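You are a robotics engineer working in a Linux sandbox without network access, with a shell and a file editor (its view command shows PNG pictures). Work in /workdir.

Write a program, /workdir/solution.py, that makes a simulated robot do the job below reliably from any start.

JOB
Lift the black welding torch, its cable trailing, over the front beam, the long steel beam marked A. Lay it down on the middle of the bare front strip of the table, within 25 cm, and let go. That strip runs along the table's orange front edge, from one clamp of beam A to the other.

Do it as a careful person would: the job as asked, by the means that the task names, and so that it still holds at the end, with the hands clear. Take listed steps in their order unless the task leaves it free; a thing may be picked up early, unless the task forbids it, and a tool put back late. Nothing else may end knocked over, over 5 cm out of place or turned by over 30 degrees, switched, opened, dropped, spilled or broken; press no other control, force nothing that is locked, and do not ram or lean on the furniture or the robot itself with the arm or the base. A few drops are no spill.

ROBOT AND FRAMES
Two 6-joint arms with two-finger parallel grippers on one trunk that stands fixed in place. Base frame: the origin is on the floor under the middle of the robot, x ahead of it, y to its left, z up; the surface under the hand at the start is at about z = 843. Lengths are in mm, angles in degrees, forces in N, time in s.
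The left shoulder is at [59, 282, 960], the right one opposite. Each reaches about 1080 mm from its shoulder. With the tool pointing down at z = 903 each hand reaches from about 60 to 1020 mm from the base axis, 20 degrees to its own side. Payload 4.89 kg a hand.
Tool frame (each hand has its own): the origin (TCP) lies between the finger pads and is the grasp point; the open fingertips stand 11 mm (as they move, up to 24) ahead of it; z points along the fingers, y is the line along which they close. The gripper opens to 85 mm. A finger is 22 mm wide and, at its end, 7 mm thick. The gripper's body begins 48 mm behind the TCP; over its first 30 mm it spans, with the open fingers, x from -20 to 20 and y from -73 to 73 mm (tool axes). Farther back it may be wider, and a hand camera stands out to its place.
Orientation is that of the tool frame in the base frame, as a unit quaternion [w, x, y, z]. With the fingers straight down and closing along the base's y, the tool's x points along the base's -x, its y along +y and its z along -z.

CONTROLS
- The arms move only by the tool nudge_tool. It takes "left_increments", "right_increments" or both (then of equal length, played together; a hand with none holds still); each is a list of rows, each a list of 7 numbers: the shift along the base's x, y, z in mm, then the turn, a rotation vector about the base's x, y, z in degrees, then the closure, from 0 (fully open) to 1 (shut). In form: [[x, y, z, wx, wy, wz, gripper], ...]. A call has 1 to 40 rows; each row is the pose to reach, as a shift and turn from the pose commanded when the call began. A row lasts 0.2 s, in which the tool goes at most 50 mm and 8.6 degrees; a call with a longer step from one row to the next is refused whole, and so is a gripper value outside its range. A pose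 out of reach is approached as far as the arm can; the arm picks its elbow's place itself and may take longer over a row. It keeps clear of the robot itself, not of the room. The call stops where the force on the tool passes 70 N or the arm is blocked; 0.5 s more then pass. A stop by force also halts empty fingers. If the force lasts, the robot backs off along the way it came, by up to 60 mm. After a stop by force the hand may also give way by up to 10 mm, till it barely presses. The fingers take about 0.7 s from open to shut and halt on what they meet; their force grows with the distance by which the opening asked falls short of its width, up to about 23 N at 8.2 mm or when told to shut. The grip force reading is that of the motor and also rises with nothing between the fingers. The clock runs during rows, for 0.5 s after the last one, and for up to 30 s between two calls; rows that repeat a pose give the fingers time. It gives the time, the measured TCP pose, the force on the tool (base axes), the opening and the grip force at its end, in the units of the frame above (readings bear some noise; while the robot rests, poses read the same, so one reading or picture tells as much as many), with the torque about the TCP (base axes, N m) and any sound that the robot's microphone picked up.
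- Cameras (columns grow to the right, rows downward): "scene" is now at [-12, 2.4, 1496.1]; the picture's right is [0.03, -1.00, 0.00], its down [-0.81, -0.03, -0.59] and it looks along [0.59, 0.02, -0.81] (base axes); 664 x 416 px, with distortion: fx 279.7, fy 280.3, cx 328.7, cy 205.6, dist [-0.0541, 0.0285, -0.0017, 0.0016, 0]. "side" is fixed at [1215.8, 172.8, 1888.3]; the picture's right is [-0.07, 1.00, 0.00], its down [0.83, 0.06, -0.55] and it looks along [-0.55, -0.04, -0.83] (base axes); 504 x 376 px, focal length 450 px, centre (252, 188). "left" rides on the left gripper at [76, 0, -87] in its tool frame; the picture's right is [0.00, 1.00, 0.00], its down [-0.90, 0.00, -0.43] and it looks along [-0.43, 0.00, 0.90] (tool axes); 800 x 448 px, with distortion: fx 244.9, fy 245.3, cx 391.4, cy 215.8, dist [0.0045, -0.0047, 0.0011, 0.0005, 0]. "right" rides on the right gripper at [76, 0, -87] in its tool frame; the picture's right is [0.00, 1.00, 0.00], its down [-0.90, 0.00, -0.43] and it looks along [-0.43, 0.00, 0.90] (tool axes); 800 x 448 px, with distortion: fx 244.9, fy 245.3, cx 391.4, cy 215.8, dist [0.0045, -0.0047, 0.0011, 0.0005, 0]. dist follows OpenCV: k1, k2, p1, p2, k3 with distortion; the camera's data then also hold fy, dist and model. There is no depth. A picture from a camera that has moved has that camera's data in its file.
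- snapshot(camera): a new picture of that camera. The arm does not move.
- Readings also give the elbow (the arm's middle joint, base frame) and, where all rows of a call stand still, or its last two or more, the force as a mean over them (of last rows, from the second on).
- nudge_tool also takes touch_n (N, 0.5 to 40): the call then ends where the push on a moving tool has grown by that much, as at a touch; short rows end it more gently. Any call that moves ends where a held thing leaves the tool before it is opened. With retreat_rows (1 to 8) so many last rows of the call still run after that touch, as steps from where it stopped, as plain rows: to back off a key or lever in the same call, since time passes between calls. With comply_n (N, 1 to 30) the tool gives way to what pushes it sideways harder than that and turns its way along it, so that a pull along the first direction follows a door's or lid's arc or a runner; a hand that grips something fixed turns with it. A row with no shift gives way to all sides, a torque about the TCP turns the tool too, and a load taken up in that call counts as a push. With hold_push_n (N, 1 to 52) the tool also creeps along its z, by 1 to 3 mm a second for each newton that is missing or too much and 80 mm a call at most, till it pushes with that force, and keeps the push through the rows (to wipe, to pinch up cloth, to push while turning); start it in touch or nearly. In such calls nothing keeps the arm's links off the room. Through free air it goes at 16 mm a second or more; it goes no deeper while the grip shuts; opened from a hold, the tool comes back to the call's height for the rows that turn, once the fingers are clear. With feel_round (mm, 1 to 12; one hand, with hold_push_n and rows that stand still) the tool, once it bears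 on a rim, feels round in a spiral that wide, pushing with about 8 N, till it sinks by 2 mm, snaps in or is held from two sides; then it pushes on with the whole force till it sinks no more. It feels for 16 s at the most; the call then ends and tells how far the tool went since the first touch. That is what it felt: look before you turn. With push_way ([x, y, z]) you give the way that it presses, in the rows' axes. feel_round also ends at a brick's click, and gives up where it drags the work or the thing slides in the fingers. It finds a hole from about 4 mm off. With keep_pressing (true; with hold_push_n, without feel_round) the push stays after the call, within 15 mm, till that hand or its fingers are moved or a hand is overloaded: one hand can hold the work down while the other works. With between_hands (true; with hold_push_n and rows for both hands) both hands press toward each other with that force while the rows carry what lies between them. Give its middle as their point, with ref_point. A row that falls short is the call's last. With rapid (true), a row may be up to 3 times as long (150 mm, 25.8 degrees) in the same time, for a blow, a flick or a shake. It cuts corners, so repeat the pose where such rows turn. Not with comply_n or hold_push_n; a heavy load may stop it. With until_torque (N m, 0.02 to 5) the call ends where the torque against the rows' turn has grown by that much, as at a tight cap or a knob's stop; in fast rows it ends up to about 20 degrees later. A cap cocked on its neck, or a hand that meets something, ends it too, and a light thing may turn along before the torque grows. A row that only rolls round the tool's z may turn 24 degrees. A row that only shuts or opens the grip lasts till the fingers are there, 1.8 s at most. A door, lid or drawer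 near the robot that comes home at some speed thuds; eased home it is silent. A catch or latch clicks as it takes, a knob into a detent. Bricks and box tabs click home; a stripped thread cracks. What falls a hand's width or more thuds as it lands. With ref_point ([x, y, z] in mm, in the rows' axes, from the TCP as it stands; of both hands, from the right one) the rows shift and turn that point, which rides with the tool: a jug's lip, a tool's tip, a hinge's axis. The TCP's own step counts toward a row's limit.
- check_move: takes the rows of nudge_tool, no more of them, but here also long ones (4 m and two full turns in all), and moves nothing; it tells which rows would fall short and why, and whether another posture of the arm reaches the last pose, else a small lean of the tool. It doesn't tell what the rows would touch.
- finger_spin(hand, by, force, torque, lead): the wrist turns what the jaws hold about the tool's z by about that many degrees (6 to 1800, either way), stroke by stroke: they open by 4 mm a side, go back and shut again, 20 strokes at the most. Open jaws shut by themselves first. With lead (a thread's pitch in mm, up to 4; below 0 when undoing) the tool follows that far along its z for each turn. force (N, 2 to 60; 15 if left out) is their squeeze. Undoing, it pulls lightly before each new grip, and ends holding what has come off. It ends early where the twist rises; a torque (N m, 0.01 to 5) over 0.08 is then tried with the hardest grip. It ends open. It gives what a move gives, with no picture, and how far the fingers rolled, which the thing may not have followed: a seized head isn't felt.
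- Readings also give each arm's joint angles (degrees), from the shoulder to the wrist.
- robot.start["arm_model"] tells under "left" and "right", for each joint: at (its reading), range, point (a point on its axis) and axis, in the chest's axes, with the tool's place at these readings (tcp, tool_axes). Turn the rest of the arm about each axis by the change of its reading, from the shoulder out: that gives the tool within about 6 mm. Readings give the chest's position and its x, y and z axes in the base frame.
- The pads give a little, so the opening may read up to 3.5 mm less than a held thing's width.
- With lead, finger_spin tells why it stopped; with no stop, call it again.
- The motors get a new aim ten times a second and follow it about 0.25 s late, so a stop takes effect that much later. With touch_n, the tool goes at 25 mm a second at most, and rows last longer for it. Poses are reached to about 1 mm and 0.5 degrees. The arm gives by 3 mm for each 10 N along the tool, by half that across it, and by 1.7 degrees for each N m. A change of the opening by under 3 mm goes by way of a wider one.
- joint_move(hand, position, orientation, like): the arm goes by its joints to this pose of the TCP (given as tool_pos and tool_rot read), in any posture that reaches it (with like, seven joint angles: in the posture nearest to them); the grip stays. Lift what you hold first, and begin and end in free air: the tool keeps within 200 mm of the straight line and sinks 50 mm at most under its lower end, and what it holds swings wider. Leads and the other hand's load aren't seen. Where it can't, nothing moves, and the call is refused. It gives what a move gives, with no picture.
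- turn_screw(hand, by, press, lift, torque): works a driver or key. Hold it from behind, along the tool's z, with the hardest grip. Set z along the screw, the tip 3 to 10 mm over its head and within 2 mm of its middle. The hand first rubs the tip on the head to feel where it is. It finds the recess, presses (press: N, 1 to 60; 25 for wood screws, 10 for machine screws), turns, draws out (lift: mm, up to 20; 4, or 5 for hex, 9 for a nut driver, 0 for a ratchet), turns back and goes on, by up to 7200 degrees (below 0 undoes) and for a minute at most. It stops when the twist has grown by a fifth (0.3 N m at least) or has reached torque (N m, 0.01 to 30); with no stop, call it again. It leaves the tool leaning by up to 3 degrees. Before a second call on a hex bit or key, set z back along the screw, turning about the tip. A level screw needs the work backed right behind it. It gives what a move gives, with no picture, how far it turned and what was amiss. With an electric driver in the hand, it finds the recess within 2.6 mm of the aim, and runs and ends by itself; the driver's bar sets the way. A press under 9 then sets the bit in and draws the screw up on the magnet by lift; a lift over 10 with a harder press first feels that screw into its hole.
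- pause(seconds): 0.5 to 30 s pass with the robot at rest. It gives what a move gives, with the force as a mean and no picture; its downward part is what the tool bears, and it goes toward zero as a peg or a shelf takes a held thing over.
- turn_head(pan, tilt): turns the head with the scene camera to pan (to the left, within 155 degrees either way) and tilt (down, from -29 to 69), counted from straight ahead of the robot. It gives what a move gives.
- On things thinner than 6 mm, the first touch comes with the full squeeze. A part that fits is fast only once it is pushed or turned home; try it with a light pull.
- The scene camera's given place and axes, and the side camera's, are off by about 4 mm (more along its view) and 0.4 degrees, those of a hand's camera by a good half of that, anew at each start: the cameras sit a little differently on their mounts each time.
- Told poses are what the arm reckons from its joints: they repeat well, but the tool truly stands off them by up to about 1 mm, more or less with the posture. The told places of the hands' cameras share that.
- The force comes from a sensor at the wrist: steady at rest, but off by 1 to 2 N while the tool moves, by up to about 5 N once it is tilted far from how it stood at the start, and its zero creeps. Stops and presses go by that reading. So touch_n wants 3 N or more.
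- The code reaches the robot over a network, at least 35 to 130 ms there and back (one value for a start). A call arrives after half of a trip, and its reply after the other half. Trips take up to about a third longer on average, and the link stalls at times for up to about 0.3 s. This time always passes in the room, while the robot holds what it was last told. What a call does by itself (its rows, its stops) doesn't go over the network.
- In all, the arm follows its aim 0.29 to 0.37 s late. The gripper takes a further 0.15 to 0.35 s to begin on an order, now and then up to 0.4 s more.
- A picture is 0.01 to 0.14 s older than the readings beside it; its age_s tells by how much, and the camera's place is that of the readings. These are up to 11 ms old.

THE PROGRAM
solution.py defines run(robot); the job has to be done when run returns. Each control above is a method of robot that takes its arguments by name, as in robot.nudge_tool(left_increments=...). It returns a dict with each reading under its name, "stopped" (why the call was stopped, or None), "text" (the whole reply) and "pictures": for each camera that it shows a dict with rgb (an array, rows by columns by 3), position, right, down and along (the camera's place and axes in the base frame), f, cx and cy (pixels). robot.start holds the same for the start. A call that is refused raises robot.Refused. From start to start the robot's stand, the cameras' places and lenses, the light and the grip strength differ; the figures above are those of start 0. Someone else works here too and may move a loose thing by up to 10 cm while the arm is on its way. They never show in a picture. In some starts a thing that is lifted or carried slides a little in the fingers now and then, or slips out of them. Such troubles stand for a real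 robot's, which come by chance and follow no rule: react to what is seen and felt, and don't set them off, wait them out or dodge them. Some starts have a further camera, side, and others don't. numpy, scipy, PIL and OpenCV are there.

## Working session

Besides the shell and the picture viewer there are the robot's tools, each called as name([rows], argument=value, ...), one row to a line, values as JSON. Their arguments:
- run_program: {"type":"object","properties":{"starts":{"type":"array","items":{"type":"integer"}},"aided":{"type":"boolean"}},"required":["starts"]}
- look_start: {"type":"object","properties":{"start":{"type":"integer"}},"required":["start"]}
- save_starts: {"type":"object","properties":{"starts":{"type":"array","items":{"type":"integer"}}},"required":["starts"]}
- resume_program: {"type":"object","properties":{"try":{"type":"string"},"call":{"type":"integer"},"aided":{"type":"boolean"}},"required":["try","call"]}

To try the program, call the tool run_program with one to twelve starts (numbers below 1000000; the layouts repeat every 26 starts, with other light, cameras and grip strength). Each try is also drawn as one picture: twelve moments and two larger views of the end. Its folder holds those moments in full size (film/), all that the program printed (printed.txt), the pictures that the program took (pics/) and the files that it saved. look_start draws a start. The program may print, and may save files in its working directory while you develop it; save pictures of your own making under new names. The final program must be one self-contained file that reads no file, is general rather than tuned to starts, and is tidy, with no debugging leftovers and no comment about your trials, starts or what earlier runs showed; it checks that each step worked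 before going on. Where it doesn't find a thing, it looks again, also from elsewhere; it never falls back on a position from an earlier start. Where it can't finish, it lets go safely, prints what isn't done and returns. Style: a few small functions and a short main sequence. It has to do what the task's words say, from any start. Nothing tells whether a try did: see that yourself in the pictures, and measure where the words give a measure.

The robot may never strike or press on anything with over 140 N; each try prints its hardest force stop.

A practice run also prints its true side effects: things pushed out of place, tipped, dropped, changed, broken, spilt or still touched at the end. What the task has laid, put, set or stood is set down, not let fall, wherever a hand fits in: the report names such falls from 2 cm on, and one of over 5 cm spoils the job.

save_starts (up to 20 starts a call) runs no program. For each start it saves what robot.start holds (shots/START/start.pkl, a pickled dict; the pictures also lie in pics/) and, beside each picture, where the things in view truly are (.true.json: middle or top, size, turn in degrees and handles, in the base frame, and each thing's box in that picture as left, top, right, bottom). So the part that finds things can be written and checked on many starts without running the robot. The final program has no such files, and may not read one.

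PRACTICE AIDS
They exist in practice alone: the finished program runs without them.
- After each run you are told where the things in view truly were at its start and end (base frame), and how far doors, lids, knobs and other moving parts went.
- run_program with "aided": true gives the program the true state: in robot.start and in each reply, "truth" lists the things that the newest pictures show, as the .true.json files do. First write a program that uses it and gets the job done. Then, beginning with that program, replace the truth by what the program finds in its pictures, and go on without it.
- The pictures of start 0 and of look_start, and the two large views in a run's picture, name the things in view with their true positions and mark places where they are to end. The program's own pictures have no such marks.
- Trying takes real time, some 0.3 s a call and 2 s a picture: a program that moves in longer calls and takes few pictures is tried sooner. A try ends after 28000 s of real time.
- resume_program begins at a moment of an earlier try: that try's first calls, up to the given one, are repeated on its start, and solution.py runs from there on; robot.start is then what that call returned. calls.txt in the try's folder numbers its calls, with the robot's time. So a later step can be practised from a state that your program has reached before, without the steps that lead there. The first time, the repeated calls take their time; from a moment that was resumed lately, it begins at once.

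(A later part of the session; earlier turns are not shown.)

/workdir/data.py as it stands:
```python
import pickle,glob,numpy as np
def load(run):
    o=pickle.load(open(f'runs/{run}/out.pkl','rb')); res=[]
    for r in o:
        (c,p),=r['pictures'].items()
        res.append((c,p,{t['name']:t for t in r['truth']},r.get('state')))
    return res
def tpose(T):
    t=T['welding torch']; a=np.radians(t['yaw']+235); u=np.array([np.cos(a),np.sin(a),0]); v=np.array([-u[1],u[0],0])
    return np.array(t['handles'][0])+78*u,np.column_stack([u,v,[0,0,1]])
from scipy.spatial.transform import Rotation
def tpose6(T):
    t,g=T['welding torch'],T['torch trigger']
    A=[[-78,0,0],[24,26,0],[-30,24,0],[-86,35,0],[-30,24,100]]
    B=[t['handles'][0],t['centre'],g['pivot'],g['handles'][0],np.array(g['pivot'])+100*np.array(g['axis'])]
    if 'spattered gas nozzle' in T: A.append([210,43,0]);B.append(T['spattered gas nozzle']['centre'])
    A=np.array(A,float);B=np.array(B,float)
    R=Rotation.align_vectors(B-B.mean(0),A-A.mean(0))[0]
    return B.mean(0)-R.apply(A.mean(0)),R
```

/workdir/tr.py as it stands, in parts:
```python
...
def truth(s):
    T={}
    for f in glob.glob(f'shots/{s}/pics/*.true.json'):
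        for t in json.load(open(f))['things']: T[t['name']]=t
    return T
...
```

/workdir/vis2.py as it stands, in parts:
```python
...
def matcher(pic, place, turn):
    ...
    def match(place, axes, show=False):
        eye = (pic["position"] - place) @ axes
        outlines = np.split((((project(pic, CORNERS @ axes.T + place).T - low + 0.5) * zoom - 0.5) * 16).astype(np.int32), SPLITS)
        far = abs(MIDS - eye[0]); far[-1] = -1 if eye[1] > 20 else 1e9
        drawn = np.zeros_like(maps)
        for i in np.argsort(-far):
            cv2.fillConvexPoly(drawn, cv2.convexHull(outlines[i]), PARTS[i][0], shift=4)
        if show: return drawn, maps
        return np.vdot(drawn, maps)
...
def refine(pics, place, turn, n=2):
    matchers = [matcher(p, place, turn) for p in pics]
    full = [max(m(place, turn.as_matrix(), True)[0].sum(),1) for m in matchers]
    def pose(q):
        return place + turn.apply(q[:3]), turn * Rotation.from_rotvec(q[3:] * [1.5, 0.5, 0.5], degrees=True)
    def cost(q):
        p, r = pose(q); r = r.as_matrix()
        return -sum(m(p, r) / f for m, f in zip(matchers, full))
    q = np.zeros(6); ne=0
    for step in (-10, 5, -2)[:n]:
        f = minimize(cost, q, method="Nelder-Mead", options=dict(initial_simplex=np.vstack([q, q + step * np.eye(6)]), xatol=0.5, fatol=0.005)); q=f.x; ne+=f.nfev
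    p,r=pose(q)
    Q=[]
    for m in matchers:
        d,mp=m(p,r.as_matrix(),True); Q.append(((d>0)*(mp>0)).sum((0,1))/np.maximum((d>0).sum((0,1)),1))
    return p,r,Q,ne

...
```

```bash
cd /workdir; sed "s/'truth'.*//" runs/006_start0/printed.txt | cut -c1-330
cat > solution.py <<'E'
"""Lift the welding torch over beam A and lay it on the middle of the table's front strip.

The torch is held by its grey block, ahead of the trigger. Its frame has the origin in the
middle of that block, x toward the nozzle and y toward the trigger. Units: mm, degrees, N.
"""
from collections import namedtuple
from itertools import product

import cv2
import numpy as np
from numpy.linalg import norm
from scipy.ndimage import uniform_filter1d
from scipy.optimize import minimize
from scipy.spatial.transform import Rotation
from scipy.stats import theilslopes

HANDS = {"left": 1, "right": -1}
UP = np.array([0.0, 0.0, 1.0])
DOWN = Rotation.from_euler("y", 180, degrees=True)

TABLE_Z = 843.0
BEAM_TOP, BEAM_WIDTH = TABLE_Z + 70, 50
BLOCK = 44                          # side of the torch's square grey block
REST_Z = TABLE_Z + BLOCK / 2        # height of the torch's axis on the table
CARRY_Z = BEAM_TOP + 80
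GRIP_POINT = np.array([-7.0, 0, 0])  # toward the heavy cable end, short of the trigger
TRIGGER, NUT = np.array([-69.0, 30, 0]), np.array([63.0, 0, 0])
WIDE, AJAR, SHUT = 85, 66, 0        # openings of the fingers
CELL = 2.0                          # resolution of views from above
ATTEMPTS = 6

Pose = namedtuple("Pose", "place turn")
Table = namedtuple("Table", "goal turn beam")  # turn: x across beam A, y along it
View = namedtuple("View", "camera hsv likeness")


class Trouble(Exception):
    """The job cannot go on."""


# Geometry

def about(axes, degrees):
    return Rotation.from_euler(axes, degrees, degrees=True)


def angle(first, second):
    return np.degrees((first.inv() * second).magnitude())


def compose(outer, inner):
    return Pose(outer.place + outer.turn.apply(inner.place), outer.turn * inner.turn)


def inverse(pose):
    return Pose(-pose.turn.inv().apply(pose.place), pose.turn.inv())


def shifted(pose, shift):
    return Pose(pose.place + shift, pose.turn)


def backed(tool, distance):
    return shifted(tool, tool.turn.apply([0, 0, -distance]))


def upright(turn):
    """The torch's frame, rolled so that z stands on the block's uppermost face."""
    return max((turn * about("x", roll) for roll in (0, 90, 180, 270)), key=lambda t: t.apply(UP)[2])


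def lies_flat(torch):
    return abs(torch.place[2] - REST_Z) < 12 and upright(torch.turn).apply(UP)[2] > 0.99


def prism(start, end, section):
    dx, dy = np.subtract(end, start) / norm(np.subtract(end, start))
    return np.array([[x - dy * v, y + dx * v, w] for x, y in (start, end) for v, w in section])


def disc(radius, sides=12):
    return [(radius * np.cos(a), radius * np.sin(a)) for a in np.arange(sides) * 2 * np.pi / sides]


def rect(width, height):
    return list(product((-width / 2, width / 2), (-height / 2, height / 2)))


ORANGE, BRASS, BLACK, GREY = np.diag([3.0, 2.0, 1.0, 1.0])  # one weighted channel per colour
COLOURS, PARTS = zip(
    (BLACK, prism((-180, 0), (-147, 0), disc(11))),       # cable gland
    (GREY, prism((-147, 0), (-131, 0), rect(41, 42))),    # rear collar
    (BLACK, prism((-131, 0), (-23, 0), disc(18.5))),      # handle
    (GREY, prism((-23, 0), (23, 0), rect(41, 42))),       # block
    (BLACK, prism((23, 0), (47, 0), disc(15))),           # nose of the handle
    (BRASS, prism((50, 0), (75, 0), disc(13, 6))),        # nut
    (BRASS, prism((177, 18), (185, 24), disc(10))),       # ring behind the nozzle
    (ORANGE, prism((-104, 34.4), (-34, 25), rect(5, 14))))  # trigger
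CORNERS = np.vstack(PARTS)
PART_ENDS = np.cumsum([len(part) for part in PARTS])[:-1]
PART_X = np.array([part[:, 0].mean() for part in PARTS])

# Outline of the half-open hand in its tool frame: fingertips, pads, knuckles, body, camera.
HAND_OUTLINE = np.array([[sx * x, sy * y, z] for sx, sy in product((-1, 1), repeat=2) for x, y, z in [
    (11, AJAR / 2 + 8, 21), (11, AJAR / 2 + 14, 0), (18, AJAR / 2 + 23, -14),
    (20, AJAR / 2 + 32, -28), (20, 73, -48)]] + [[100, y, -65] for y in (-60, -20, 20, 60)])


# Pictures

def make_view(camera):
    """A picture's colours, balanced on the tan table, and their likeness (-1..1) to the torch's."""
    rgb = cv2.GaussianBlur(np.asarray(camera["rgb"], np.float32), (0, 0), 0.7)
    red, green, blue = rgb.reshape(-1, 3).T
    tan = (red > 1.2 * blue) & (green > 50)
    if tan.any():
        rgb[..., 1] *= np.median((red[tan] + blue[tan]) / (2 * green[tan]))
    hsv = cv2.cvtColor(rgb, cv2.COLOR_RGB2HSV)
    hue, sat, val = cv2.split(hsv)
    orange, brass, black, grey = (np.min(margins, axis=0).clip(-1, 1) for margins in (
        [(hue - 8) / 5, (32 - hue) / 4, (sat - 0.58) / 0.12, (sat * val - 62) / 20],
        [(hue - 33) / 3, (58 - hue) / 4, (sat - 0.44) / 0.08, (sat * val - 30) / 10],
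        [(0.27 - sat) / 0.08, (85 - val) / 15],
        [(0.22 - sat) / 0.07, (val - 100).clip(0) / 50]))
    hidden = black.clip(max=0)[..., None]  # a black gripper may hide any part
    return View(camera, hsv, np.maximum(np.dstack([orange, brass, black, grey]), hidden))


def project(camera, points):
    """Pixels (column, row) at which the camera shows these points."""
    rays = points - camera["position"]
    depth = np.maximum(rays @ camera["along"], 0.4 * norm(rays, axis=-1))
    x, y = rays @ camera["right"] / depth, rays @ camera["down"] / depth
    k1, k2, p1, p2, k3 = camera.get("dist", np.zeros(5))
    r2 = x * x + y * y
    gain = 1 + r2 * (k1 + r2 * (k2 + r2 * k3))
    x, y = x * gain + 2 * p1 * x * y + p2 * (r2 + 2 * x * x), y * gain + 2 * p2 * x * y + p1 * (r2 + 2 * y * y)
    return np.stack([camera["cx"] + camera["f"] * x, camera["cy"] + camera.get("fy", camera["f"]) * y], -1)


def level_grid(frame, xs, ys):
    x, y = np.meshgrid(np.arange(*xs, CELL), np.arange(*ys, CELL), indexing="ij")
    return frame.place + np.dstack([x, y, 0 * x]) @ frame.turn.as_matrix().T


def work_area(height):
    return level_grid(Pose(height * UP, Rotation.identity()), (100, 1100), (-700, 700))


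def sample(image, camera, grid):
    """The image's channels on a grid of points; zero outside the picture."""
    pixels = project(camera, grid).astype(np.float32)
    return cv2.split(cv2.remap(image, pixels, None, cv2.INTER_NEAREST))


def blobs(mask, grid, least, most):
    """The grid points of each patch with an area in this range, the largest first."""
    _, labels, stats, _ = cv2.connectedComponentsWithStats(mask.astype(np.uint8))
    areas = stats[:, cv2.CC_STAT_AREA] * CELL ** 2
    return [grid[labels == i] for i in np.argsort(-areas) if i and least < areas[i] < most]


# Seeing the table

def see_edge(view):
    """A frame on the orange front edge with x pointing onto the table, or None."""
    grid = work_area(TABLE_Z)
    hue, sat, val = sample(view.hsv, view.camera, grid)
    for band in blobs((hue > 24) & (hue < 50) & (sat > 0.7) & (val > 60), grid, 8000, np.inf):
        ys = np.unique(band[:, 1])
        xs = np.array([band[band[:, 1] == y, 0].max() for y in ys])
        slope, x0 = theilslopes(xs, ys, method="joint")[:2]
        if np.sum(abs(xs - x0 - slope * ys) < 8) * CELL > 400:
            return Pose(np.array([x0, 0, TABLE_Z]), about("z", -np.degrees(np.arctan(slope))))
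    return None


def see_clamp(view, edge, side):
    """Where the green clamp on this side sits on the grey beam next to the edge, or None."""
    grid = level_grid(shifted(edge, (BEAM_TOP - TABLE_Z) * UP), (150, 450), sorted((0, 1100 * side)))
    hue, sat, val = sample(view.hsv, view.camera, grid)
    width = int(BEAM_WIDTH / CELL)
    profile = np.median(sat, axis=1)
    contrast, row = max((min(profile[i - 6:i].mean(), profile[i + width:i + width + 6].mean())
                         - profile[i:i + width].mean(), i) for i in range(6, len(profile) - width - 6))
    green = (hue > 52) & (hue < 170) & (sat > 0.04) & (val > 80)
    cover = uniform_filter1d(green[row:row + width].mean(axis=0), 15)
    return grid[row + width // 2, cover.argmax()] if contrast > 0.05 and cover.max() > 0.3 else None


# Seeing the torch

def overlap(view, place, axes):
    """Draw the torch at a pose; give its agreement with the picture and the best one possible."""
    pixels = project(view.camera, CORNERS @ axes.T + place)
    low, high = pixels.min(axis=0).clip(0).astype(int), (pixels.max(axis=0) + 2).clip(0).astype(int)
    seen = view.likeness[low[1]:high[1], low[0]:high[0]]
    if not seen.size:
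        return 0.0, 0.0
    eye = (view.camera["position"] - place) @ axes
    distance = abs(PART_X - eye[0])
    distance[-1] = -1 if eye[1] > 20 else np.inf  # the trigger is before or behind all else
    outlines = np.split(((pixels - low) * 16).astype(np.int32), PART_ENDS)
    drawn = np.zeros(seen.shape, np.float32)
    for i in np.argsort(-distance):
        cv2.fillConvexPoly(drawn, cv2.convexHull(outlines[i]), COLOURS[i], shift=4)
    return float((drawn * seen).sum()), float(drawn.sum())


def agreement(views, torch):
    return sum(overlap(view, torch.place, torch.turn.as_matrix())[0] for view in views)


def shows_torch(view, torch, share):
    found, possible = overlap(view, torch.place, torch.turn.as_matrix())
    return possible > 500 and found > share * possible


def fit_torch(views, guess):
    """The pose near the guess that agrees best with the pictures."""
    def pose(q):
        return compose(guess, Pose(q[:3], Rotation.from_rotvec(q[3:] * [1.5, 0.5, 0.5], degrees=True)))

    best = np.zeros(6)
    for step in (-10, 5, -2):
        options = {"initial_simplex": np.vstack([best, best + step * np.eye(6)]), "xatol": 0.5, "fatol": np.inf}
        best = minimize(lambda q: -agreement(views, pose(q)), best, method="Nelder-Mead", options=options).x
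    return pose(best)


def torch_guesses(view):
    """Poses that put the trigger on an orange patch of the picture and the nut on a brass one."""
    grid, eye = work_area(REST_Z), view.camera["position"]
    depths = (eye[2] - np.arange(REST_Z, CARRY_Z - 30, 10))[:, None] / (eye[2] - REST_Z)
    triggers, nuts = ([point for patch in blobs(likeness > 0.5, grid, 100, 4000)[:4]
                       for point in eye + depths * (patch.mean(axis=0) - eye)]
                      for likeness in sample(view.likeness, view.camera, grid)[:2])
    span = NUT - TRIGGER
    skew = about("z", -np.degrees(np.arctan2(span[1], span[0])))
    for trigger, nut in product(triggers, nuts):
        x, y, z = line = nut - trigger
        if abs(norm(line) - norm(span)) < 14 and abs(z) < 75:
            yaw, pitch = np.degrees([np.arctan2(y, x), -np.arcsin(z / norm(line))])
            for roll in (-30, 0, 45, 90, 135, 180):
                turn = about("ZYX", [yaw, pitch, roll]) * skew
                yield Pose(nut - turn.apply(NUT), turn)


def see_torch(views):
    """The torch's pose if at least two of the pictures show it there, else None."""
    guesses = [guess for view in views for guess in torch_guesses(view)]
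    if not guesses:
        return None
    torch = fit_torch(views, max(guesses, key=lambda guess: agreement(views, guess)))
    return torch if sum(shows_torch(view, torch, 0.35) for view in views) >= 2 else None


# The robot

class Rig:
    """The robot's controls together with its latest readings."""

    def __init__(self, robot):
        self.robot, self.now = robot, robot.start

    def tool(self, hand):
        w, x, y, z = self.now[f"{hand}_tool_rot"]
        return Pose(np.array(self.now[f"{hand}_tool_pos"], float), Rotation.from_quat([x, y, z, w]))

    def opening(self, hand):
        return self.now[f"{hand}_opening"]

    def load(self, hand):
        """The weight that the resting hand bears."""
        self.now = self.robot.pause(seconds=0.5)
        return -self.now.get(f"{hand}_mean force", self.now[f"{hand}_wrist_force"])[2]

    def look(self, camera):
        return make_view(self.robot.snapshot(camera=camera)["pictures"][camera])

    def way(self, hand, target):
        tool = self.tool(hand)
        return np.r_[target.place - tool.place, (target.turn * tool.turn.inv()).as_rotvec(degrees=True)]

    def reaches(self, hand, *targets):
        rows = [[*self.way(hand, target).tolist(), 0] for target in targets]
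        return "would fall short" not in self.robot.check_move(**{f"{hand}_increments": rows})["text"]

    def move(self, targets, opening, stride=30, **options):
        """Ease the hands to their poses, by about stride mm a row; tell if nothing stopped them."""
        ways = {hand: self.way(hand, target) for hand, target in targets.items()}
        count = min(40, 2 + int(max(max(norm(w[:3]) / stride, norm(w[3:]) / 5) for w in ways.values())))
        shares = [t * t * (3 - 2 * t) for t in np.arange(1, count + 1) / count]
        rows = {f"{hand}_increments": [[*(share * way).tolist(), 1 - opening / WIDE] for share in shares]
                for hand, way in ways.items()}
        self.now = self.robot.nudge_tool(**rows, **options)
        return not self.now["stopped"]

    def fingers(self, hand, opening):
        self.now = self.robot.nudge_tool(**{f"{hand}_increments": [[0] * 6 + [1 - opening / WIDE]] * 3})

    def survey(self, ahead, apart):
        """Pictures from both hands, held high above the table."""
        stands = {hand: Pose(np.array([ahead, side * apart, TABLE_Z + 355]), DOWN) for hand, side in HANDS.items()}
        if not self.move(stands, WIDE):
            raise Trouble(f"the arms were stopped on their way to look: {self.now['stopped']}")
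        return [self.look(hand) for hand in HANDS]


# The steps of the job

def find_table(rig):
    """The middle of the front strip, from the orange edge and the two clamps on beam A."""
    for ahead, apart, pan, tilt in ((620, 380, 0, 50), (520, 480, 10, 60), (720, 480, -10, 42)):
        views = rig.survey(ahead, apart)
        rig.robot.turn_head(pan=pan, tilt=tilt)
        edge = see_edge(rig.look("scene"))
        if edge is None:
            continue
        left, right = (see_clamp(view, edge, side) for view, side in zip(views, HANDS.values()))
        if left is not None and right is not None:
            beam, across = (left + right) / 2, edge.turn.apply([1, 0, 0])
            if abs((left - right) @ across) < 40:
                depth = (beam - edge.place) @ across - BEAM_WIDTH / 2
                middle = beam - across * (depth + BEAM_WIDTH) / 2
                return Table(np.append(middle[:2], REST_Z), edge.turn, beam)
    raise Trouble("the table's front edge and the clamps of beam A were not found")


def find_torch(rig, ahead):
    """Look for the torch from this far ahead, then from other places."""
    for stand in ((np.clip(ahead, 460, 640), 380), (500, 280), (720, 280), (600, 240), (400, 380)):
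        torch = see_torch(rig.survey(*stand) + [rig.look("scene")])
        if torch:
            return torch
    raise Trouble("the torch was not found")


def grips(torch, table):
    """Tool poses on the block that keep the hand off the table and the beam, the squarest first."""
    place, turn = torch.place + torch.turn.apply(GRIP_POINT), upright(torch.turn)
    if lies_flat(torch):
        place[2], turn = REST_Z, about("z", turn.as_euler("ZYX", degrees=True)[0])
    for lean in (0, 8, -8, 16, -16, 24, -24, 32, -32):
        tool = backed(Pose(place, turn * about("x", lean) * DOWN), 4)
        outline = tool.place + tool.turn.apply(HAND_OUTLINE)
        rise = max(0, TABLE_Z + 3 - outline[:, 2].min())
        across, _, above = table.turn.inv().apply(outline + rise * UP - table.beam).T
        if rise < 20 and not np.any((abs(across) < BEAM_WIDTH / 2 + 3) & (above < 1)):
            yield shifted(tool, rise * UP)


def plan_grip(rig, hands, torch, table):
    """The first of these hands that reaches a grip on the torch, and that grip."""
    for tool, hand in product(grips(torch, table), hands):
        if rig.reaches(hand, backed(tool, 55), tool):
            return hand, tool
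    raise Trouble("no hand can get round the torch where it lies")


def grasp(rig, hand, tool, table):
    """Look again from above, go down round the block, check it and shut; tell if it is held."""
    if not rig.move({hand: backed(tool, 120)}, AJAR):
        return False
    torch = see_torch([rig.look(camera) for camera in (*HANDS, "scene")])
    if torch is None or norm(torch.place - tool.place) > 35:
        return False
    _, tool = plan_grip(rig, [hand], torch, table)
    if not (rig.move({hand: backed(tool, 55)}, AJAR) and rig.move({hand: tool}, AJAR, 8, touch_n=8)):
        return False
    view = rig.look(hand)
    torch = fit_torch([view], torch)
    miss = tool.turn.inv().apply(torch.place + torch.turn.apply(GRIP_POINT) - rig.tool(hand).place)
    if not shows_torch(view, torch, 0.6) or norm(miss[:2]) > 14:
        return False
    if not rig.move({hand: shifted(rig.tool(hand), tool.turn.apply([miss[0], 0, 0]))}, AJAR, touch_n=8):
        return False
    rig.fingers(hand, SHUT)
    return holds_block(rig, hand)


def holds_block(rig, hand):
    return BLOCK - 5 < rig.opening(hand) < BLOCK + 14


def check_hold(rig, hand, held):
    """The torch's pose in the tool frame as the hand now sees it; None if the hold is lost or poor."""
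    if not holds_block(rig, hand):
        return None
    view, tool = rig.look(hand), rig.tool(hand)
    torch = fit_torch([view], compose(tool, held))
    held = compose(inverse(tool), torch)
    return held if shows_torch(view, torch, 0.5) and abs(held.place[0]) < 22 else None
E
```

```text
{'stopped': None, 'text': 'every row is in reach', 'every row is in reach': '', 
{'stopped': None, 'text': 'left hand would fall short: row 2 (row 2: joint 3 at its end (1 is at the shoulder); short by 13.0 mm and 0.0 degrees; no clear posture reaches the last pose from here; it does with the tool turned by [0.0, -30.0, 0.0] degrees about the base axes)', 'left hand would fall short': 'row 2 (row 2: joint 3 
{'stopped': None, 'text': 'left hand would fall short: row 1 (row 1: joint 6 at its end (1 is at the shoulder); short by 12.0 mm and 8.0 degrees; another posture of the arm reaches the last pose)', 'left hand would fall short': 'row 1 (row 1: joint 6 at its end (1 is at the shoulder); short by 12.0 mm and 8.0 degrees; another po
```

```bash
cd /workdir; python3 - <<'E'
s=open('solution.py').read()
s=s[:s.index('def grasp(')]
s=s.replace('''class Trouble(Exception):
    """The job cannot go on."""
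''','''class Trouble(Exception):
    """A step did not work."""


def require(condition, complaint):
    if not condition:
        raise Trouble(complaint)
''')
s=s.replace('''        if not self.move(stands, WIDE):
            raise Trouble(f"the arms were stopped on their way to look: {self.now['stopped']}")
''','''        require(self.move(stands, WIDE), "the arms were stopped on their way to look")
''')
s+='''def holds_block(rig, hand):
    return BLOCK - 5 < rig.opening(hand) < BLOCK + 14


def grasp(rig, hand, tool, table):
    """Look again from above and from close by, then shut on the block; give the torch's pose."""
    require(rig.move({hand: backed(tool, 120)}, AJAR), "the hand was stopped on its way to the torch")
    torch = see_torch([rig.look(camera) for camera in (*HANDS, "scene")])
    require(torch and norm(torch.place - tool.place) < 35, "the torch is not where it was seen")
    _, tool = plan_grip(rig, [hand], torch, table)
    require(rig.move({hand: backed(tool, 55)}, AJAR) and rig.move({hand: tool}, AJAR, 8, touch_n=8),
            "the fingers met something on their way down")
    view, tool = rig.look(hand), rig.tool(hand)
    torch = fit_torch([view], torch)
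    miss = tool.turn.inv().apply(torch.place + torch.turn.apply(GRIP_POINT) - tool.place)
    require(shows_torch(view, torch, 0.6) and norm(miss[:2]) < 14, "the block is not between the fingers")
    require(rig.move({hand: shifted(tool, tool.turn.apply([miss[0], 0, 0]))}, AJAR, touch_n=8),
            "the fingers met something beside the block")
    rig.fingers(hand, SHUT)
    require(holds_block(rig, hand), "the fingers did not shut on the block")
    return torch


def check_hold(rig, hand, held):
    """Feel and see that the block is still held; give the torch's new pose in the tool frame."""
    require(rig.load(hand) > 4 and holds_block(rig, hand), "the torch is no longer held by its block")
    view, tool = rig.look(hand), rig.tool(hand)
    torch = fit_torch([view], compose(tool, held))
    held = compose(inverse(tool), torch)
    require(shows_torch(view, torch, 0.5) and abs(held.place[0]) < 20, "the torch slid too far in the fingers")
    return held


def carry(rig, hand, torch, table):
    """Take the torch up, over the beam and down to just above the goal, and keep it level."""
    tool = rig.tool(hand)
    held = compose(inverse(tool), torch)
    level = about("z", yaw_of(torch.turn)) * DOWN
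    lengthwise = min((table.turn * about("z", yaw) * DOWN for yaw in (90, -90)), key=lambda t: angle(t, level))
    height = max(CARRY_Z, tool.place[2] + 45)
    droop = 0
    for place, turn in (shifted(tool, 20 * UP),
                        (np.append(tool.place[:2], height), level),
                        (np.append(table.goal[:2], height), lengthwise),
                        (table.goal + 30 * UP, lengthwise)):
        moved = rig.move({hand: Pose(place, turn * about("y", droop))}, SHUT, 20)
        require(moved, f"the carry ended early: {rig.now['stopped']}")
        held = check_hold(rig, hand, held)
        droop = np.clip(-np.degrees(np.arcsin(held.turn.apply([1, 0, 0])[2])), -25, 25)
        droop = droop if abs(droop) > 5 else 0


def set_down(rig, hand):
    """Lower what is held until its weight is off the hand; tell if that worked."""
    tool = rig.tool(hand)
    if rig.load(hand) > 4:
        rig.move({hand: Pose(np.append(tool.place[:2], REST_Z), tool.turn)}, SHUT, 4, touch_n=8)
    for _ in range(16):
        if rig.load(hand) < 2:
            return rig.opening(hand) > 5
        rig.move({hand: shifted(rig.tool(hand), -1.5 * UP)}, SHUT)
    return False


def let_go(rig, hand):
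    """Set down whatever the hand holds, open it and take it up; tell if something was set down."""
    laid = 5 < rig.opening(hand) < AJAR - 4 and set_down(rig, hand)
    rig.fingers(hand, AJAR)
    rig.move({hand: backed(rig.tool(hand), 60)}, AJAR, 12)
    tool = rig.tool(hand)
    rig.move({hand: Pose(np.append(tool.place[:2], CARRY_Z + 70), tool.turn)}, AJAR)
    return laid


def move_torch(rig, hand, tool, table):
    """One attempt, which always ends with the hand empty and up; tell if the torch was set down."""
    rig.tare(hand)
    try:
        carry(rig, hand, grasp(rig, hand, tool, table), table)
    except (Trouble, rig.robot.Refused) as trouble:
        print(f"Setback: {trouble}")
    return let_go(rig, hand)


def lies_at_goal(torch, table):
    across, along, _ = table.turn.inv().apply(torch.place - table.goal)
    skew = (table.turn.inv() * torch.turn).apply([1, 0, 0])[0]
    return lies_flat(torch) and abs(across) < 50 and abs(along) < 120 and abs(skew) < 0.35


def run(robot):
    rig = Rig(robot)
    try:
        table = find_table(rig)
        torch = find_torch(rig, table.beam[0] + 170)
        for _ in range(ATTEMPTS):
            nearest_first = sorted(HANDS, key=lambda hand: -HANDS[hand] * torch.place[1])
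            hand, tool = plan_grip(rig, nearest_first, torch, table)
            laid = move_torch(rig, hand, tool, table)
            torch = find_torch(rig, rig.tool(hand).place[0])
            if laid and lies_at_goal(torch, table):
                print(f"Done: the torch lies {norm(torch.place - table.goal):.0f} mm from the middle of the strip.")
                return
        raise Trouble(f"{ATTEMPTS} attempts failed")
    except (Trouble, robot.Refused) as trouble:
        print(f"Not done: the torch is not known to be laid on the front strip ({trouble}).")
'''
s=s.replace('''def compose(outer''','''def yaw_of(turn):
    x, y, _ = turn.apply([1, 0, 0])
    return np.degrees(np.arctan2(y, x))


def compose(outer''')
s=s.replace('about("z", turn.as_euler("ZYX", degrees=True)[0])','about("z", yaw_of(turn))')
s=s.replace('''        self.robot, self.now = robot, robot.start
''','''        self.robot, self.now = robot, robot.start
        self.zero = dict.fromkeys(HANDS, 0.0)
''')
s=s.replace('''        return -self.now.get(f"{hand}_mean force", self.now[f"{hand}_wrist_force"])[2]
''','''        return -self.now.get(f"{hand}_mean force", self.now[f"{hand}_wrist_force"])[2] - self.zero[hand]

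    def tare(self, hand):
        self.zero[hand] += self.load(hand)
''')
s=s.replace('''def find_torch(rig, ahead):
    """Look for the torch from this far ahead, then from other places."""
    for stand in ((np.clip(ahead, 460, 640), 380)''','''def find_torch(rig, likely_x):
    """Look for the torch where it is likely to be, then from other places."""
    for stand in ((np.clip(likely_x - 130, 460, 640), 380)''')
open('solution.py','w').write(s)
E
cp solution.py main.py
cat > ev3.py <<'E'
from data import *; from main import *; from tr import *
import time
np.set_printoptions(precision=0,suppress=True,linewidth=200)
for s in range(1,10):
    L=load(f'005_start{s}'); V=[make_view(l[1]) for l in L]; out=[]
    e=see_edge(V[2]); print(s,'edge',e.place,'%.1f'%yaw_of(e.turn),see_clamp(V[0],e,1),see_clamp(V[1],e,-1),truth(s)['fixture table front strip']['top'])
    for name,idx in (('survey',(0,1,2)),('hover',(3,4)),('sv640',(9,10,11)),('sv500',(12,13,14)),('hover2',(15,16))):
        T={}
        for i in (range(7) if idx[0]<7 else range(9,18)): T.update(L[i][2])
        o,R=tpose6(T); vs=[V[i] for i in idx]; t=time.time()
        p=see_torch(vs)
        if p:
            q=[overlap(v,p.place,p.turn.as_matrix()) for v in vs]
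            out.append('%s %.0fmm %.0fd %s %.1fs'%(name,norm(p.place-o),angle(p.turn,R),'/'.join('%.0f'%(100*a/max(b,1)) for a,b in q),time.time()-t))
        else: out.append(name+' NONE')
    print('    ',' | '.join(out))
E
python3 ev3.py
```

```text
1 edge [296.   0. 843.] 0.0 [570. 736. 913.] [ 570. -714.  913.] [418.0, 30.0, 843.0]
     survey NONE | hover 7mm 1d 79/42 0.7s | sv640 9mm 1d 39/50/27 1.0s | sv500 8mm 2d 36/38/32 1.0s | hover2 5mm 1d 79/40 0.7s
2 edge [292.   0. 843.] 0.0 [572. 786. 913.] [ 572. -656.  913.] [418.0, 80.0, 843.0]
     survey 5mm 2d 53/60/28 0.8s | hover 2mm 2d 77/56 0.7s | sv640 5mm 1d 51/61/31 0.8s | sv500 4mm 4d 40/60/33 0.6s | hover2 2mm 1d 78/55 0.6s
3 edge [349.   0. 843.] 0.1 [623. 787. 913.] [ 628. -657.  913.] [468.0, 80.0, 843.0]
     survey 4mm 2d 49/60/30 0.7s | hover 3mm 1d 76/35 0.6s | sv640 4mm 4d 45/62/30 0.8s | sv500 5mm 4d 40/61/34 0.7s | hover2 2mm 3d 72/37 0.7s
4 edge [298.   0. 843.] 0.0 [570. 728. 913.] [ 574. -714.  913.] [418.0, 30.0, 843.0]
     survey 4mm 2d 55/62/33 0.9s | hover 2mm 2d 83/50 0.6s | sv640 4mm 1d 62/63/32 1.0s | sv500 2mm 6d 62/68/34 0.9s | hover2 3mm 1d 83/59 0.5s
5 edge [294.   0. 843.] -0.2 [576. 791. 913.] [ 576. -657.  913.] [418.0, 80.0, 843.0]
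     survey 7mm 1d 55/61/43 1.4s | hover 4mm 1d 80/49 0.7s | sv640 6mm 3d 66/60/47 1.3s | sv500 6mm 1d 65/61/42 1.3s | hover2 3mm 1d 83/53 0.7s
6 edge [346.   0. 843.] 0.0 [622. 798. 913.] [ 624. -650.  913.] [468.0, 80.0, 843.0]
     survey 3mm 4d 55/57/-0 1.0s | hover 2mm 2d 80/53 0.8s | sv640 4mm 1d 79/48/22 1.0s | sv500 3mm 0d 75/58/30 1.0s | hover2 2mm 1d 72/55 0.6s
7 edge [304.   0. 843.] 0.0 [574. 748. 913.] [ 574. -710.  913.] [418.0, 30.0, 843.0]
     survey 4mm 3d 51/55/-2 0.9s | hover 2mm 1d 80/47 0.7s | sv640 4mm 3d 76/51/3 1.0s | sv500 3mm 0d 71/57/0 1.1s | hover2 5mm 23d 77/70 0.7s
8 edge [300.   0. 843.] 0.3 [573. 788. 913.] [ 576. -658.  913.] [418.0, 80.0, 843.0]
     survey 3mm 2d 48/47/35 0.9s | hover 2mm 2d 77/44 0.7s | sv640 3mm 3d 59/51/48 1.0s | sv500 3mm 2d 55/54/51 1.0s | hover2 2mm 5d 78/46 0.7s
9 edge [348.   0. 843.] 0.0 [624. 794. 913.] [ 624. -656.  913.] [468.0, 80.0, 843.0]
     survey 7mm 4d 52/48/40 0.9s | hover 2mm 0d 82/43 0.7s | sv640 7mm 0d 67/56/54 1.0s | sv500 7mm 1d 57/52/55 1.0s | hover2 2mm 0d 81/51 0.8s
```

```bash
cd /workdir; python3 - <<'E'
s=open('main.py').read()
s=s.replace('''give its agreement with the picture and the best one possible."""''','''give, by colour, its agreement with the picture and the best possible."""''')
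s=s.replace("return 0.0, 0.0","return np.zeros(4), np.zeros(4)")
s=s.replace("return float((drawn * seen).sum()), float(drawn.sum())","return np.array(cv2.sumElems(drawn * seen)), np.array(cv2.sumElems(drawn))")
s=s.replace("torch.turn.as_matrix())[0] for view","torch.turn.as_matrix())[0].sum() for view")
s=s.replace('''    found, possible = overlap(view, torch.place, torch.turn.as_matrix())
    return possible > 500 and found > share * possible
''','''    """Whether the picture has both the orange trigger and the black handle at this pose."""
    found, possible = overlap(view, torch.place, torch.turn.as_matrix())
    orange, _, black, _ = found / np.maximum(possible, 100)
    return min(orange, black) > share
''')
open('main.py','w').write(s)
E
cat > ev4.py <<'E'
from data import *; from main import *
np.set_printoptions(precision=0,suppress=True,linewidth=200)
for s in range(1,10):
    L=load(f'005_start{s}'); V=[make_view(l[1]) for l in L]; out=[]
    for name,idx in (('sv',(0,1,2)),('hv',(3,4)),('dp',(5,)),('hd',(7,)),('sv',(9,10,11)),('sv',(12,13,14)),('hv',(15,16))):
        T={}
        for i in (range(7) if idx[0]<7 else (7,8) if idx[0]==7 else range(9,18)): T.update(L[i][2])
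        o,R=tpose6(T); vs=[V[i] for i in idx]
        p=fit_torch(vs,Pose(o,R))
        q=[overlap(v,p.place,p.turn.as_matrix()) for v in vs]
        out.append(name+' '+' '.join('%.0f,%.0f'%tuple((100*a/np.maximum(b,100))[[0,2]]) for a,b in q))
    g=see_torch(vs)
    print(s,' | '.join(out), round(agreement(vs,p)),g and round(agreement(vs,g)), round(angle(p.turn,R)))
E
python3 ev4.py
```

```text
1 sv 24,61 73,58 75,23 | hv 83,89 68,62 | dp 85,94 | hd 78,94 | sv 9,70 70,56 70,23 | sv 45,60 47,46 71,26 | hv 86,91 68,54 15167 15154 1
2 sv 70,67 82,68 33,48 | hv 85,89 74,66 | dp 80,94 | hd 80,94 | sv 76,66 86,68 44,45 | sv 91,67 85,68 36,52 | hv 87,88 83,65 15481 15470 1
3 sv 82,62 87,65 74,14 | hv 90,83 22,53 | dp 87,93 | hd 86,92 | sv 51,66 85,69 78,21 | sv 64,56 86,69 79,27 | hv 82,83 62,53 14870 14884 3
4 sv 60,68 77,65 74,24 | hv 92,92 67,59 | dp 84,95 | hd 82,94 | sv 48,81 79,66 65,34 | sv 49,72 82,78 74,36 | hv 91,96 48,71 18674 18689 1
5 sv 76,69 80,74 71,50 | hv 90,88 52,67 | dp 85,94 | hd 84,94 | sv 65,83 82,70 70,56 | sv 71,81 81,75 63,49 | hv 92,94 80,63 19037 19036 1
6 sv 68,71 88,58 18,-2 | hv 84,94 85,58 | dp 76,95 | hd 79,94 | sv 68,90 89,19 65,25 | sv 61,90 90,39 68,28 | hv 74,84 86,43 15849 15803 1
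7 sv 58,77 67,67 4,7 | hv 89,90 58,66 | dp 80,95 | hd 78,94 | sv 84,93 80,76 2,21 | sv 70,91 83,73 -14,18 | hv 90,90 66,89 18310 17338 1
8 sv 64,63 84,47 50,42 | hv 88,86 82,49 | dp 82,94 | hd 82,93 | sv 62,77 76,69 83,58 | sv 63,76 90,67 84,61 | hv 88,86 84,62 14819 14818 5
9 sv 54,70 63,61 74,46 | hv 80,96 43,53 | dp 77,95 | hd 75,95 | sv 76,87 71,77 85,67 | sv 35,84 62,63 87,67 | hv 79,95 52,65 16158 16178 1
```

```bash
cd /workdir; python3 - <<'E'
s=open('main.py').read()
s=s.replace('''    torch = fit_torch(views, max(guesses, key=lambda guess: agreement(views, guess)))
    return torch if sum(shows_torch(view, torch, 0.35) for view in views) >= 2 else None
''','''    score = partial(agreement, views)
    torch = fit_torch(views, max(guesses, key=score))
    rolled = [fit_torch(views, Pose(torch.place, torch.turn * about("x", roll))) for roll in (-30, 30)]
    torch = max(torch, *rolled, key=score)
    return torch if sum(shows_torch(view, torch, 0.22) for view in views) >= 2 else None
''').replace("from itertools","from functools import partial\nfrom itertools").replace("shows_torch(view, torch, 0.5)","shows_torch(view, torch, 0.4)").replace("shows_torch(view, torch, 0.6)","shows_torch(view, torch, 0.4)")
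open('main.py','w').write(s)
E
python3 ev3.py | grep -v edge | sed -E 's/ [0-9\/-]+ ([0-9.]+s)/ \1/g' 2>&1 | tail -3
cat > logtail.py <<'E'


# ---- practice harness (not part of the final program)
_run = run
class Spy:
    def __init__(s, robot):
        s.r = robot; s.start = robot.start; s.Refused = robot.Refused; s.log = open("log.txt", "w"); s.out = []; s.n = 0
    def __getattr__(s, name):
        def call(**k):
            r = getattr(s.r, name)(**k); s.n += 1
            hs = [h for h in HANDS if h + "_increments" in k]
            if name == "snapshot":
                s.out.append(r)
                T = {t["name"]: t for t in r.get("truth", [])}; t = T.get("welding torch")
                print(s.n, "   snap", len(s.out) - 1, k["camera"], t and (t["handles"], t["yaw"], T.get("torch trigger", {}).get("axis")), file=s.log)
            elif name == "check_move":
                print(s.n, "   check", hs, r["text"][:90], file=s.log)
            elif name != "turn_head":
                h = s.h = hs[0] if hs else s.h
                print(s.n, r["t"], name[:5], "".join(x[0] for x in hs), r[h + "_tool_pos"], r.get(h + "_mean force", r[h + "_wrist_force"]), r[h + "_opening"], r[h + "_finger_force"], (r["stopped"] or "")[:70], r.get("heard", ""), "REACH" * ("out of reach" in r["text"]), file=s.log)
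            s.log.flush()
            return r
        return call
def run(robot):
    import pickle
    spy = Spy(robot)
    try: _run(spy)
    finally: pickle.dump(spy.out, open("out.pkl", "wb"))
E
cat main.py logtail.py > solution.py
```

```text
Traceback (most recent call last):
  File "/workdir/ev3.py", line 14, in <module>
    out.append('%s %.0fmm %.0fd %s %.1fs'%(name,norm(p.place-o),angle(p.turn,R),'/'.join('%.0f'%(100*a/max(b,1)) for a,b in q),time.time()-t))
                                                                                ~~~~~~~~^^^^^^^^^^^^^^^^^^^^^^^^^^^^^^^^^^^^^^
  File "/workdir/ev3.py", line 14, in <genexpr>
    out.append('%s %.0fmm %.0fd %s %.1fs'%(name,norm(p.place-o),angle(p.turn,R),'/'.join('%.0f'%(100*a/max(b,1)) for a,b in q),time.time()-t))
                                                                                                       ~~~^^^^^
ValueError: The truth value of an array with more than one element is ambiguous. Use a.any() or a.all()
```

run_program(starts=[0,4,11], aided=true)

```text
start 0: the program ran to its end; ended at 60 s after 47 calls; force stops 0; side effects: none; picture: runs/007_start0/film.png
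truly, at the start (base frame, mm): welding torch middle [774.0, 64.0, 865.0], turned -145.0 degrees; fixture table front strip top [468.0, 80.0, 843.0], turned -90.0 degrees; steel beam middle [625.0, 135.0, 888.0], turned -90.0 degrees; spattered gas nozzle middle [757.0, 250.0, 865.0], turned -145.0 degrees; short square tube middle [830.0, -460.0, 878.0], turned -90.0 degrees; torch trigger middle [771.0, -27.0, 865.0], turned to -0.0 degrees (shut 0.0, open 9.0); front right clamp arm middle [580.0, -630.0, 951.0], turned to -0.4 degrees (shut -6.0, open 95.0)
truly, at the end (base frame, mm): welding torch middle [442.0, 101.0, 865.0], turned -140.0 degrees; fixture table front strip top [468.0, 80.0, 843.0], turned -90.0 degrees; spattered gas nozzle middle [410.0, 285.0, 865.0], turned -140.0 degrees; front right clamp arm middle [580.0, -630.0, 951.0], turned to -0.4 degrees (shut -6.0, open 95.0); steel beam middle [625.0, 135.0, 888.0], turned -90.0 degrees; front clamp lever middle [266.0, -484.0, 810.0], turned to 40.0 degrees (shut -40.0, open 40.0)
truly, parts that move: torch trigger turns from 0 (shut) to 9 (open) degrees: -0 at the start, -0 to -0 on the way, -0 at the end; front right clamp arm turns from -6 (shut) to 95 (open) degrees: -0.4 at the start, -0.4 to -0.4 on the way, -0.4 at the end; middle right clamp arm turns from -6 (shut) to 95 (open) degrees: -0.7 at the start, -0.7 to -0.7 on the way, -0.7 at the end; front left clamp arm turns from -6 (shut) to 95 (open) degrees: -0.4 at the start, -0.4 to -0.4 on the way, -0.4 at the end; back centre clamp arm turns from -6 (shut) to 95 (open) degrees: -0.4 at the start, -0.4 to -0.4 on the way, -0.4 at the end; front clamp lever turns from -40 (shut) to 40 (open) degrees: 40 at the start, 40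 to 40 on the way, 40 at the end
Done: the torch lies 11 mm from the middle of the strip.

start 4: the program ran to its end; ended at 62 s after 49 calls; force stops 0; side effects: none; picture: runs/007_start4/film.png
truly, at the start (base frame, mm): welding torch middle [724.0, 14.0, 865.0], turned -145.0 degrees; fixture table front strip top [418.0, 30.0, 843.0], turned -90.0 degrees; spattered gas nozzle middle [707.0, 200.0, 865.0], turned -145.0 degrees; steel beam middle [575.0, 85.0, 888.0], turned -90.0 degrees; torch trigger middle [721.0, -77.0, 865.0], turned to -0.0 degrees (shut 0.0, open 9.0); short square tube middle [780.0, -510.0, 878.0], turned -90.0 degrees; wire brush middle [865.0, 30.0, 863.0], turned -88.0 degrees; tee joint test piece middle [850.0, 500.0, 865.0], turned -87.0 degrees; back centre clamp arm middle [995.0, 120.0, 951.0], turned to -0.4 degrees (shut -6.0, open 95.0)
truly, at the end (base frame, mm): welding torch middle [396.0, 33.0, 865.0], turned -142.0 degrees; fixture table front strip top [418.0, 30.0, 843.0], turned -90.0 degrees; spattered gas nozzle middle [369.0, 217.0, 865.0], turned -142.0 degrees; front right clamp arm middle [530.0, -680.0, 951.0], turned to -0.4 degrees (shut -6.0, open 95.0); front left clamp arm middle [530.0, 700.0, 951.0], turned to -0.4 degrees (shut -6.0, open 95.0); steel beam middle [575.0, 85.0, 888.0], turned -90.0 degrees
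truly, parts that move: torch trigger turns from 0 (shut) to 9 (open) degrees: -0 at the start, -0 to -0 on the way, -0 at the end; back centre clamp arm turns from -6 (shut) to 95 (open) degrees: -0.4 at the start, -0.4 to -0.4 on the way, -0.4 at the end; front right clamp arm turns from -6 (shut) to 95 (open) degrees: -0.4 at the start, -0.4 to -0.4 on the way, -0.4 at the end; front left clamp arm turns from -6 (shut) to 95 (open) degrees: -0.4 at the start, -0.4 to -0.4 on the way, -0.4 at the end
Done: the torch lies 6 mm from the middle of the strip.

start 11: the program ran to its end; ended at 92 s after 70 calls; force stops 0; side effects: none; picture: runs/007_start11/film.png
truly, at the start (base frame, mm): welding torch middle [724.0, 64.0, 865.0], turned -145.0 degrees; fixture table front strip top [418.0, 80.0, 843.0], turned -90.0 degrees; steel beam middle [575.0, 135.0, 888.0], turned -90.0 degrees; spattered gas nozzle middle [707.0, 250.0, 865.0], turned -145.0 degrees; torch trigger middle [721.0, -27.0, 865.0], turned to -0.0 degrees (shut 0.0, open 9.0); wire brush middle [865.0, 80.0, 863.0], turned -88.0 degrees; short square tube middle [780.0, -460.0, 878.0], turned -90.0 degrees; back centre clamp arm middle [995.0, 170.0, 951.0], turned to -0.4 degrees (shut -6.0, open 95.0); front right clamp arm middle [530.0, -630.0, 951.0], turned to -0.4 degrees (shut -6.0, open 95.0)
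truly, at the end (base frame, mm): welding torch middle [398.0, 96.0, 865.0], turned -143.0 degrees; fixture table front strip top [418.0, 80.0, 843.0], turned -90.0 degrees; spattered gas nozzle middle [374.0, 280.0, 865.0], turned -143.0 degrees; front right clamp arm middle [530.0, -630.0, 951.0], turned to -0.4 degrees (shut -6.0, open 95.0); steel beam middle [575.0, 135.0, 888.0], turned -90.0 degrees; front left clamp arm middle [530.0, 750.0, 951.0], turned to -0.4 degrees (shut -6.0, open 95.0)
truly, parts that move: torch trigger turns from 0 (shut) to 9 (open) degrees: -0 at the start, -0 to -0 on the way, -0 at the end; back centre clamp arm turns from -6 (shut) to 95 (open) degrees: -0.4 at the start, -0.4 to -0.4 on the way, -0.4 at the end; front right clamp arm turns from -6 (shut) to 95 (open) degrees: -0.4 at the start, -0.4 to -0.4 on the way, -0.4 at the end; middle right clamp arm turns from -6 (shut) to 95 (open) degrees: -0.7 at the start, -0.7 to -0.7 on the way, -0.7 at the end; front left clamp arm turns from -6 (shut) to 95 (open) degrees: -0.4 at the start, -0.4 to -0.4 on the way, -0.4 at the end
Setback: the carry ended early: stopped in row 7 (left hand): the held thing left the tool; the commanded pose is now the measured one
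Done: the torch lies 2 mm from the middle of the strip.
```

```bash
cd /workdir; tail -n +11 runs/007_start0/log.txt | grep -v "snap.*scene" | cut -c1-130; echo; tail -n +22 runs/007_start4/log.txt | head -21| cut -c1-130
```

```text
12 12.7 nudge l [793.7, 30.0, 988.2] [0.4, 0.2, -0.4] 66.5 0.0   
13    snap 6 left ([[800.0, -38.0, 865.0]], -145.0, [0.0, 0.0, 1.0])
14    snap 7 right ([[800.0, -38.0, 865.0]], -145.0, [0.0, 0.0, 1.0])
16    check ['left'] every row is in reach
17 16.4 nudge l [800.4, 28.3, 924.2] [0.0, -0.2, -0.1] 66.5 0.0   
18 19.6 nudge l [801.1, 28.1, 869.3] [-0.1, 0.2, 0.4] 66.5 0.0   
19    snap 9 left ([[800.0, -38.0, 865.0]], -145.0, [0.0, 0.0, 1.0])
20 21.2 nudge l [801.0, 28.1, 869.2] [-0.4, 0.1, 0.2] 66.5 0.1   
21 23.2 nudge l [800.3, 28.3, 869.5] [-0.01, 0.0, 0.44] 43.9 23.0   
22 24.7 nudge l [800.6, 28.6, 889.0] [0.6, -0.4, -10.0] 43.9 22.6   
23 25.8 pause  [800.6, 28.5, 889.1] [0.03, -0.02, -10.23] 43.9 22.6   
24    snap 10 left ([[801.0, -38.0, 885.0]], -145.0, [-0.01, 0.0, 1.0])
25 28.4 nudge l [800.8, 28.1, 992.7] [1.6, -0.1, -10.7] 43.9 22.8   
26 29.5 pause  [801.0, 28.2, 993.0] [1.81, -0.01, -10.82] 43.9 22.8   
27    snap 11 left ([[801.0, -38.0, 988.0]], -145.0, [0.0, -0.01, 1.0])
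28 34.4 nudge l [469.9, 69.9, 993.0] [2.7, -0.2, -10.1] 44.4 22.8   
29 35.5 pause  [470.0, 69.9, 993.0] [2.7, -0.03, -10.23] 44.4 22.8   
30    snap 12 left ([[471.0, 2.0, 978.0]], -144.0, [0.0, -0.13, 0.99])
31 37.9 nudge l [470.7, 69.6, 895.8] [2.8, -0.6, -8.9] 44.4 22.9   
32 39.0 pause  [470.7, 69.5, 895.7] [2.43, -0.13, -9.16] 44.4 22.4   
33    snap 13 left ([[472.0, 1.0, 891.0]], -144.0, [-0.01, 0.01, 1.0])
34 40.4 pause  [470.7, 69.5, 895.6] [2.42, -0.09, -9.07] 44.4 22.9   
35 42.9 nudge l [470.9, 68.8, 871.9] [2.3, -0.4, -7.8] 44.4 22.9 stopped in row 9 (left hand): the force on the tool changed by as
36 44.0 pause  [470.4, 69.3, 872.2] [2.44, -1.43, -6.63] 44.4 22.8   
37 45.2 nudge l [470.4, 69.2, 872.1] [2.7, -0.2, -4.1] 44.4 22.8   
38 46.3 pause  [470.4, 69.2, 872.1] [2.88, -0.43, -4.35] 44.4 22.9   
39 47.5 nudge l [470.4, 69.2, 872.0] [2.2, -0.3, -1.8] 44.4 22.7   
40 48.6 pause  [470.4, 69.2, 872.0] [2.3, -0.04, -1.77] 44.4 23.0   
41 50.8 nudge l [470.5, 69.2, 872.1] [-0.04, 0.42, -1.11] 66.0 0.1   
42 53.0 nudge l [468.8, 78.0, 928.2] [-0.4, -0.3, -0.2] 66.0 0.0   
43 55.0 nudge l [469.1, 78.5, 1063.1] [-0.7, 0.2, -0.1] 66.0 0.1   
44 59.8 nudge lr [460.0, 379.6, 1198.0] [-0.2, -0.5, 0.1] 84.7 0.0   
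45    snap 14 left ([[476.0, 1.0, 865.0]], -140.0, None)
46    snap 15 right ([[476.0, 1.0, 865.0]], -140.0, None)

23 25.9 pause  [749.0, -16.8, 888.9] [1.35, -0.08, -10.2] 43.9 23.0   
24    snap 10 right ([[749.0, -89.0, 883.0]], -145.0, [0.0, 0.0, 1.0])
25 28.5 nudge r [750.2, -16.9, 993.3] [1.8, 1.2, -10.5] 43.9 23.3   
26 29.6 pause  [750.2, -16.9, 993.2] [1.54, 0.79, -10.75] 43.9 22.4   
27    snap 11 right ([[751.0, -89.0, 987.0]], -145.0, [0.01, -0.01, 1.0])
28 34.3 nudge r [422.4, 6.3, 993.1] [3.4, 0.1, -10.5] 43.9 22.7   
29 35.4 pause  [422.6, 6.3, 993.0] [3.2, 0.11, -10.5] 43.9 22.7   
30    snap 12 right ([[423.0, -66.0, 977.0]], -144.0, [-0.01, -0.13, 0.99])
31 37.6 nudge r [422.3, 5.6, 895.7] [3.0, 0.2, -9.3] 43.9 23.5   
32 38.7 pause  [422.2, 5.6, 895.7] [2.88, 0.21, -9.18] 43.9 23.0   
33    snap 13 right ([[423.0, -68.0, 889.0]], -145.0, [-0.01, 0.0, 1.0])
34 40.2 pause  [422.2, 5.6, 895.7] [3.01, 0.19, -9.34] 43.9 22.9   
35 42.5 nudge r [422.5, 5.8, 872.4] [2.2, 1.0, -7.8] 43.9 22.9 stopped in row 9 (right hand): the force on the tool changed by as 
36 43.6 pause  [422.3, 5.4, 872.3] [3.46, 0.96, -7.79] 43.9 22.8   
37 44.7 nudge r [422.7, 5.9, 872.3] [3.9, -0.1, -4.8] 43.9 22.5   
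38 45.8 pause  [422.7, 5.9, 872.3] [3.9, -0.05, -5.0] 43.9 22.8   
39 46.9 nudge r [422.7, 5.9, 872.2] [4.0, -0.5, -2.7] 43.9 22.4   
40 48.0 pause  [422.7, 5.9, 872.2] [3.77, -0.39, -2.71] 43.9 22.4   
41 49.1 nudge r [422.8, 5.8, 872.0] [3.1, -1.2, 2.2] 43.9 22.9   
42 50.2 pause  [422.8, 5.9, 872.0] [3.08, -1.28, 2.28] 43.9 23.0   
43 52.7 nudge r [423.2, 5.4, 872.5] [1.01, 0.38, -1.76] 65.7 0.1   
```

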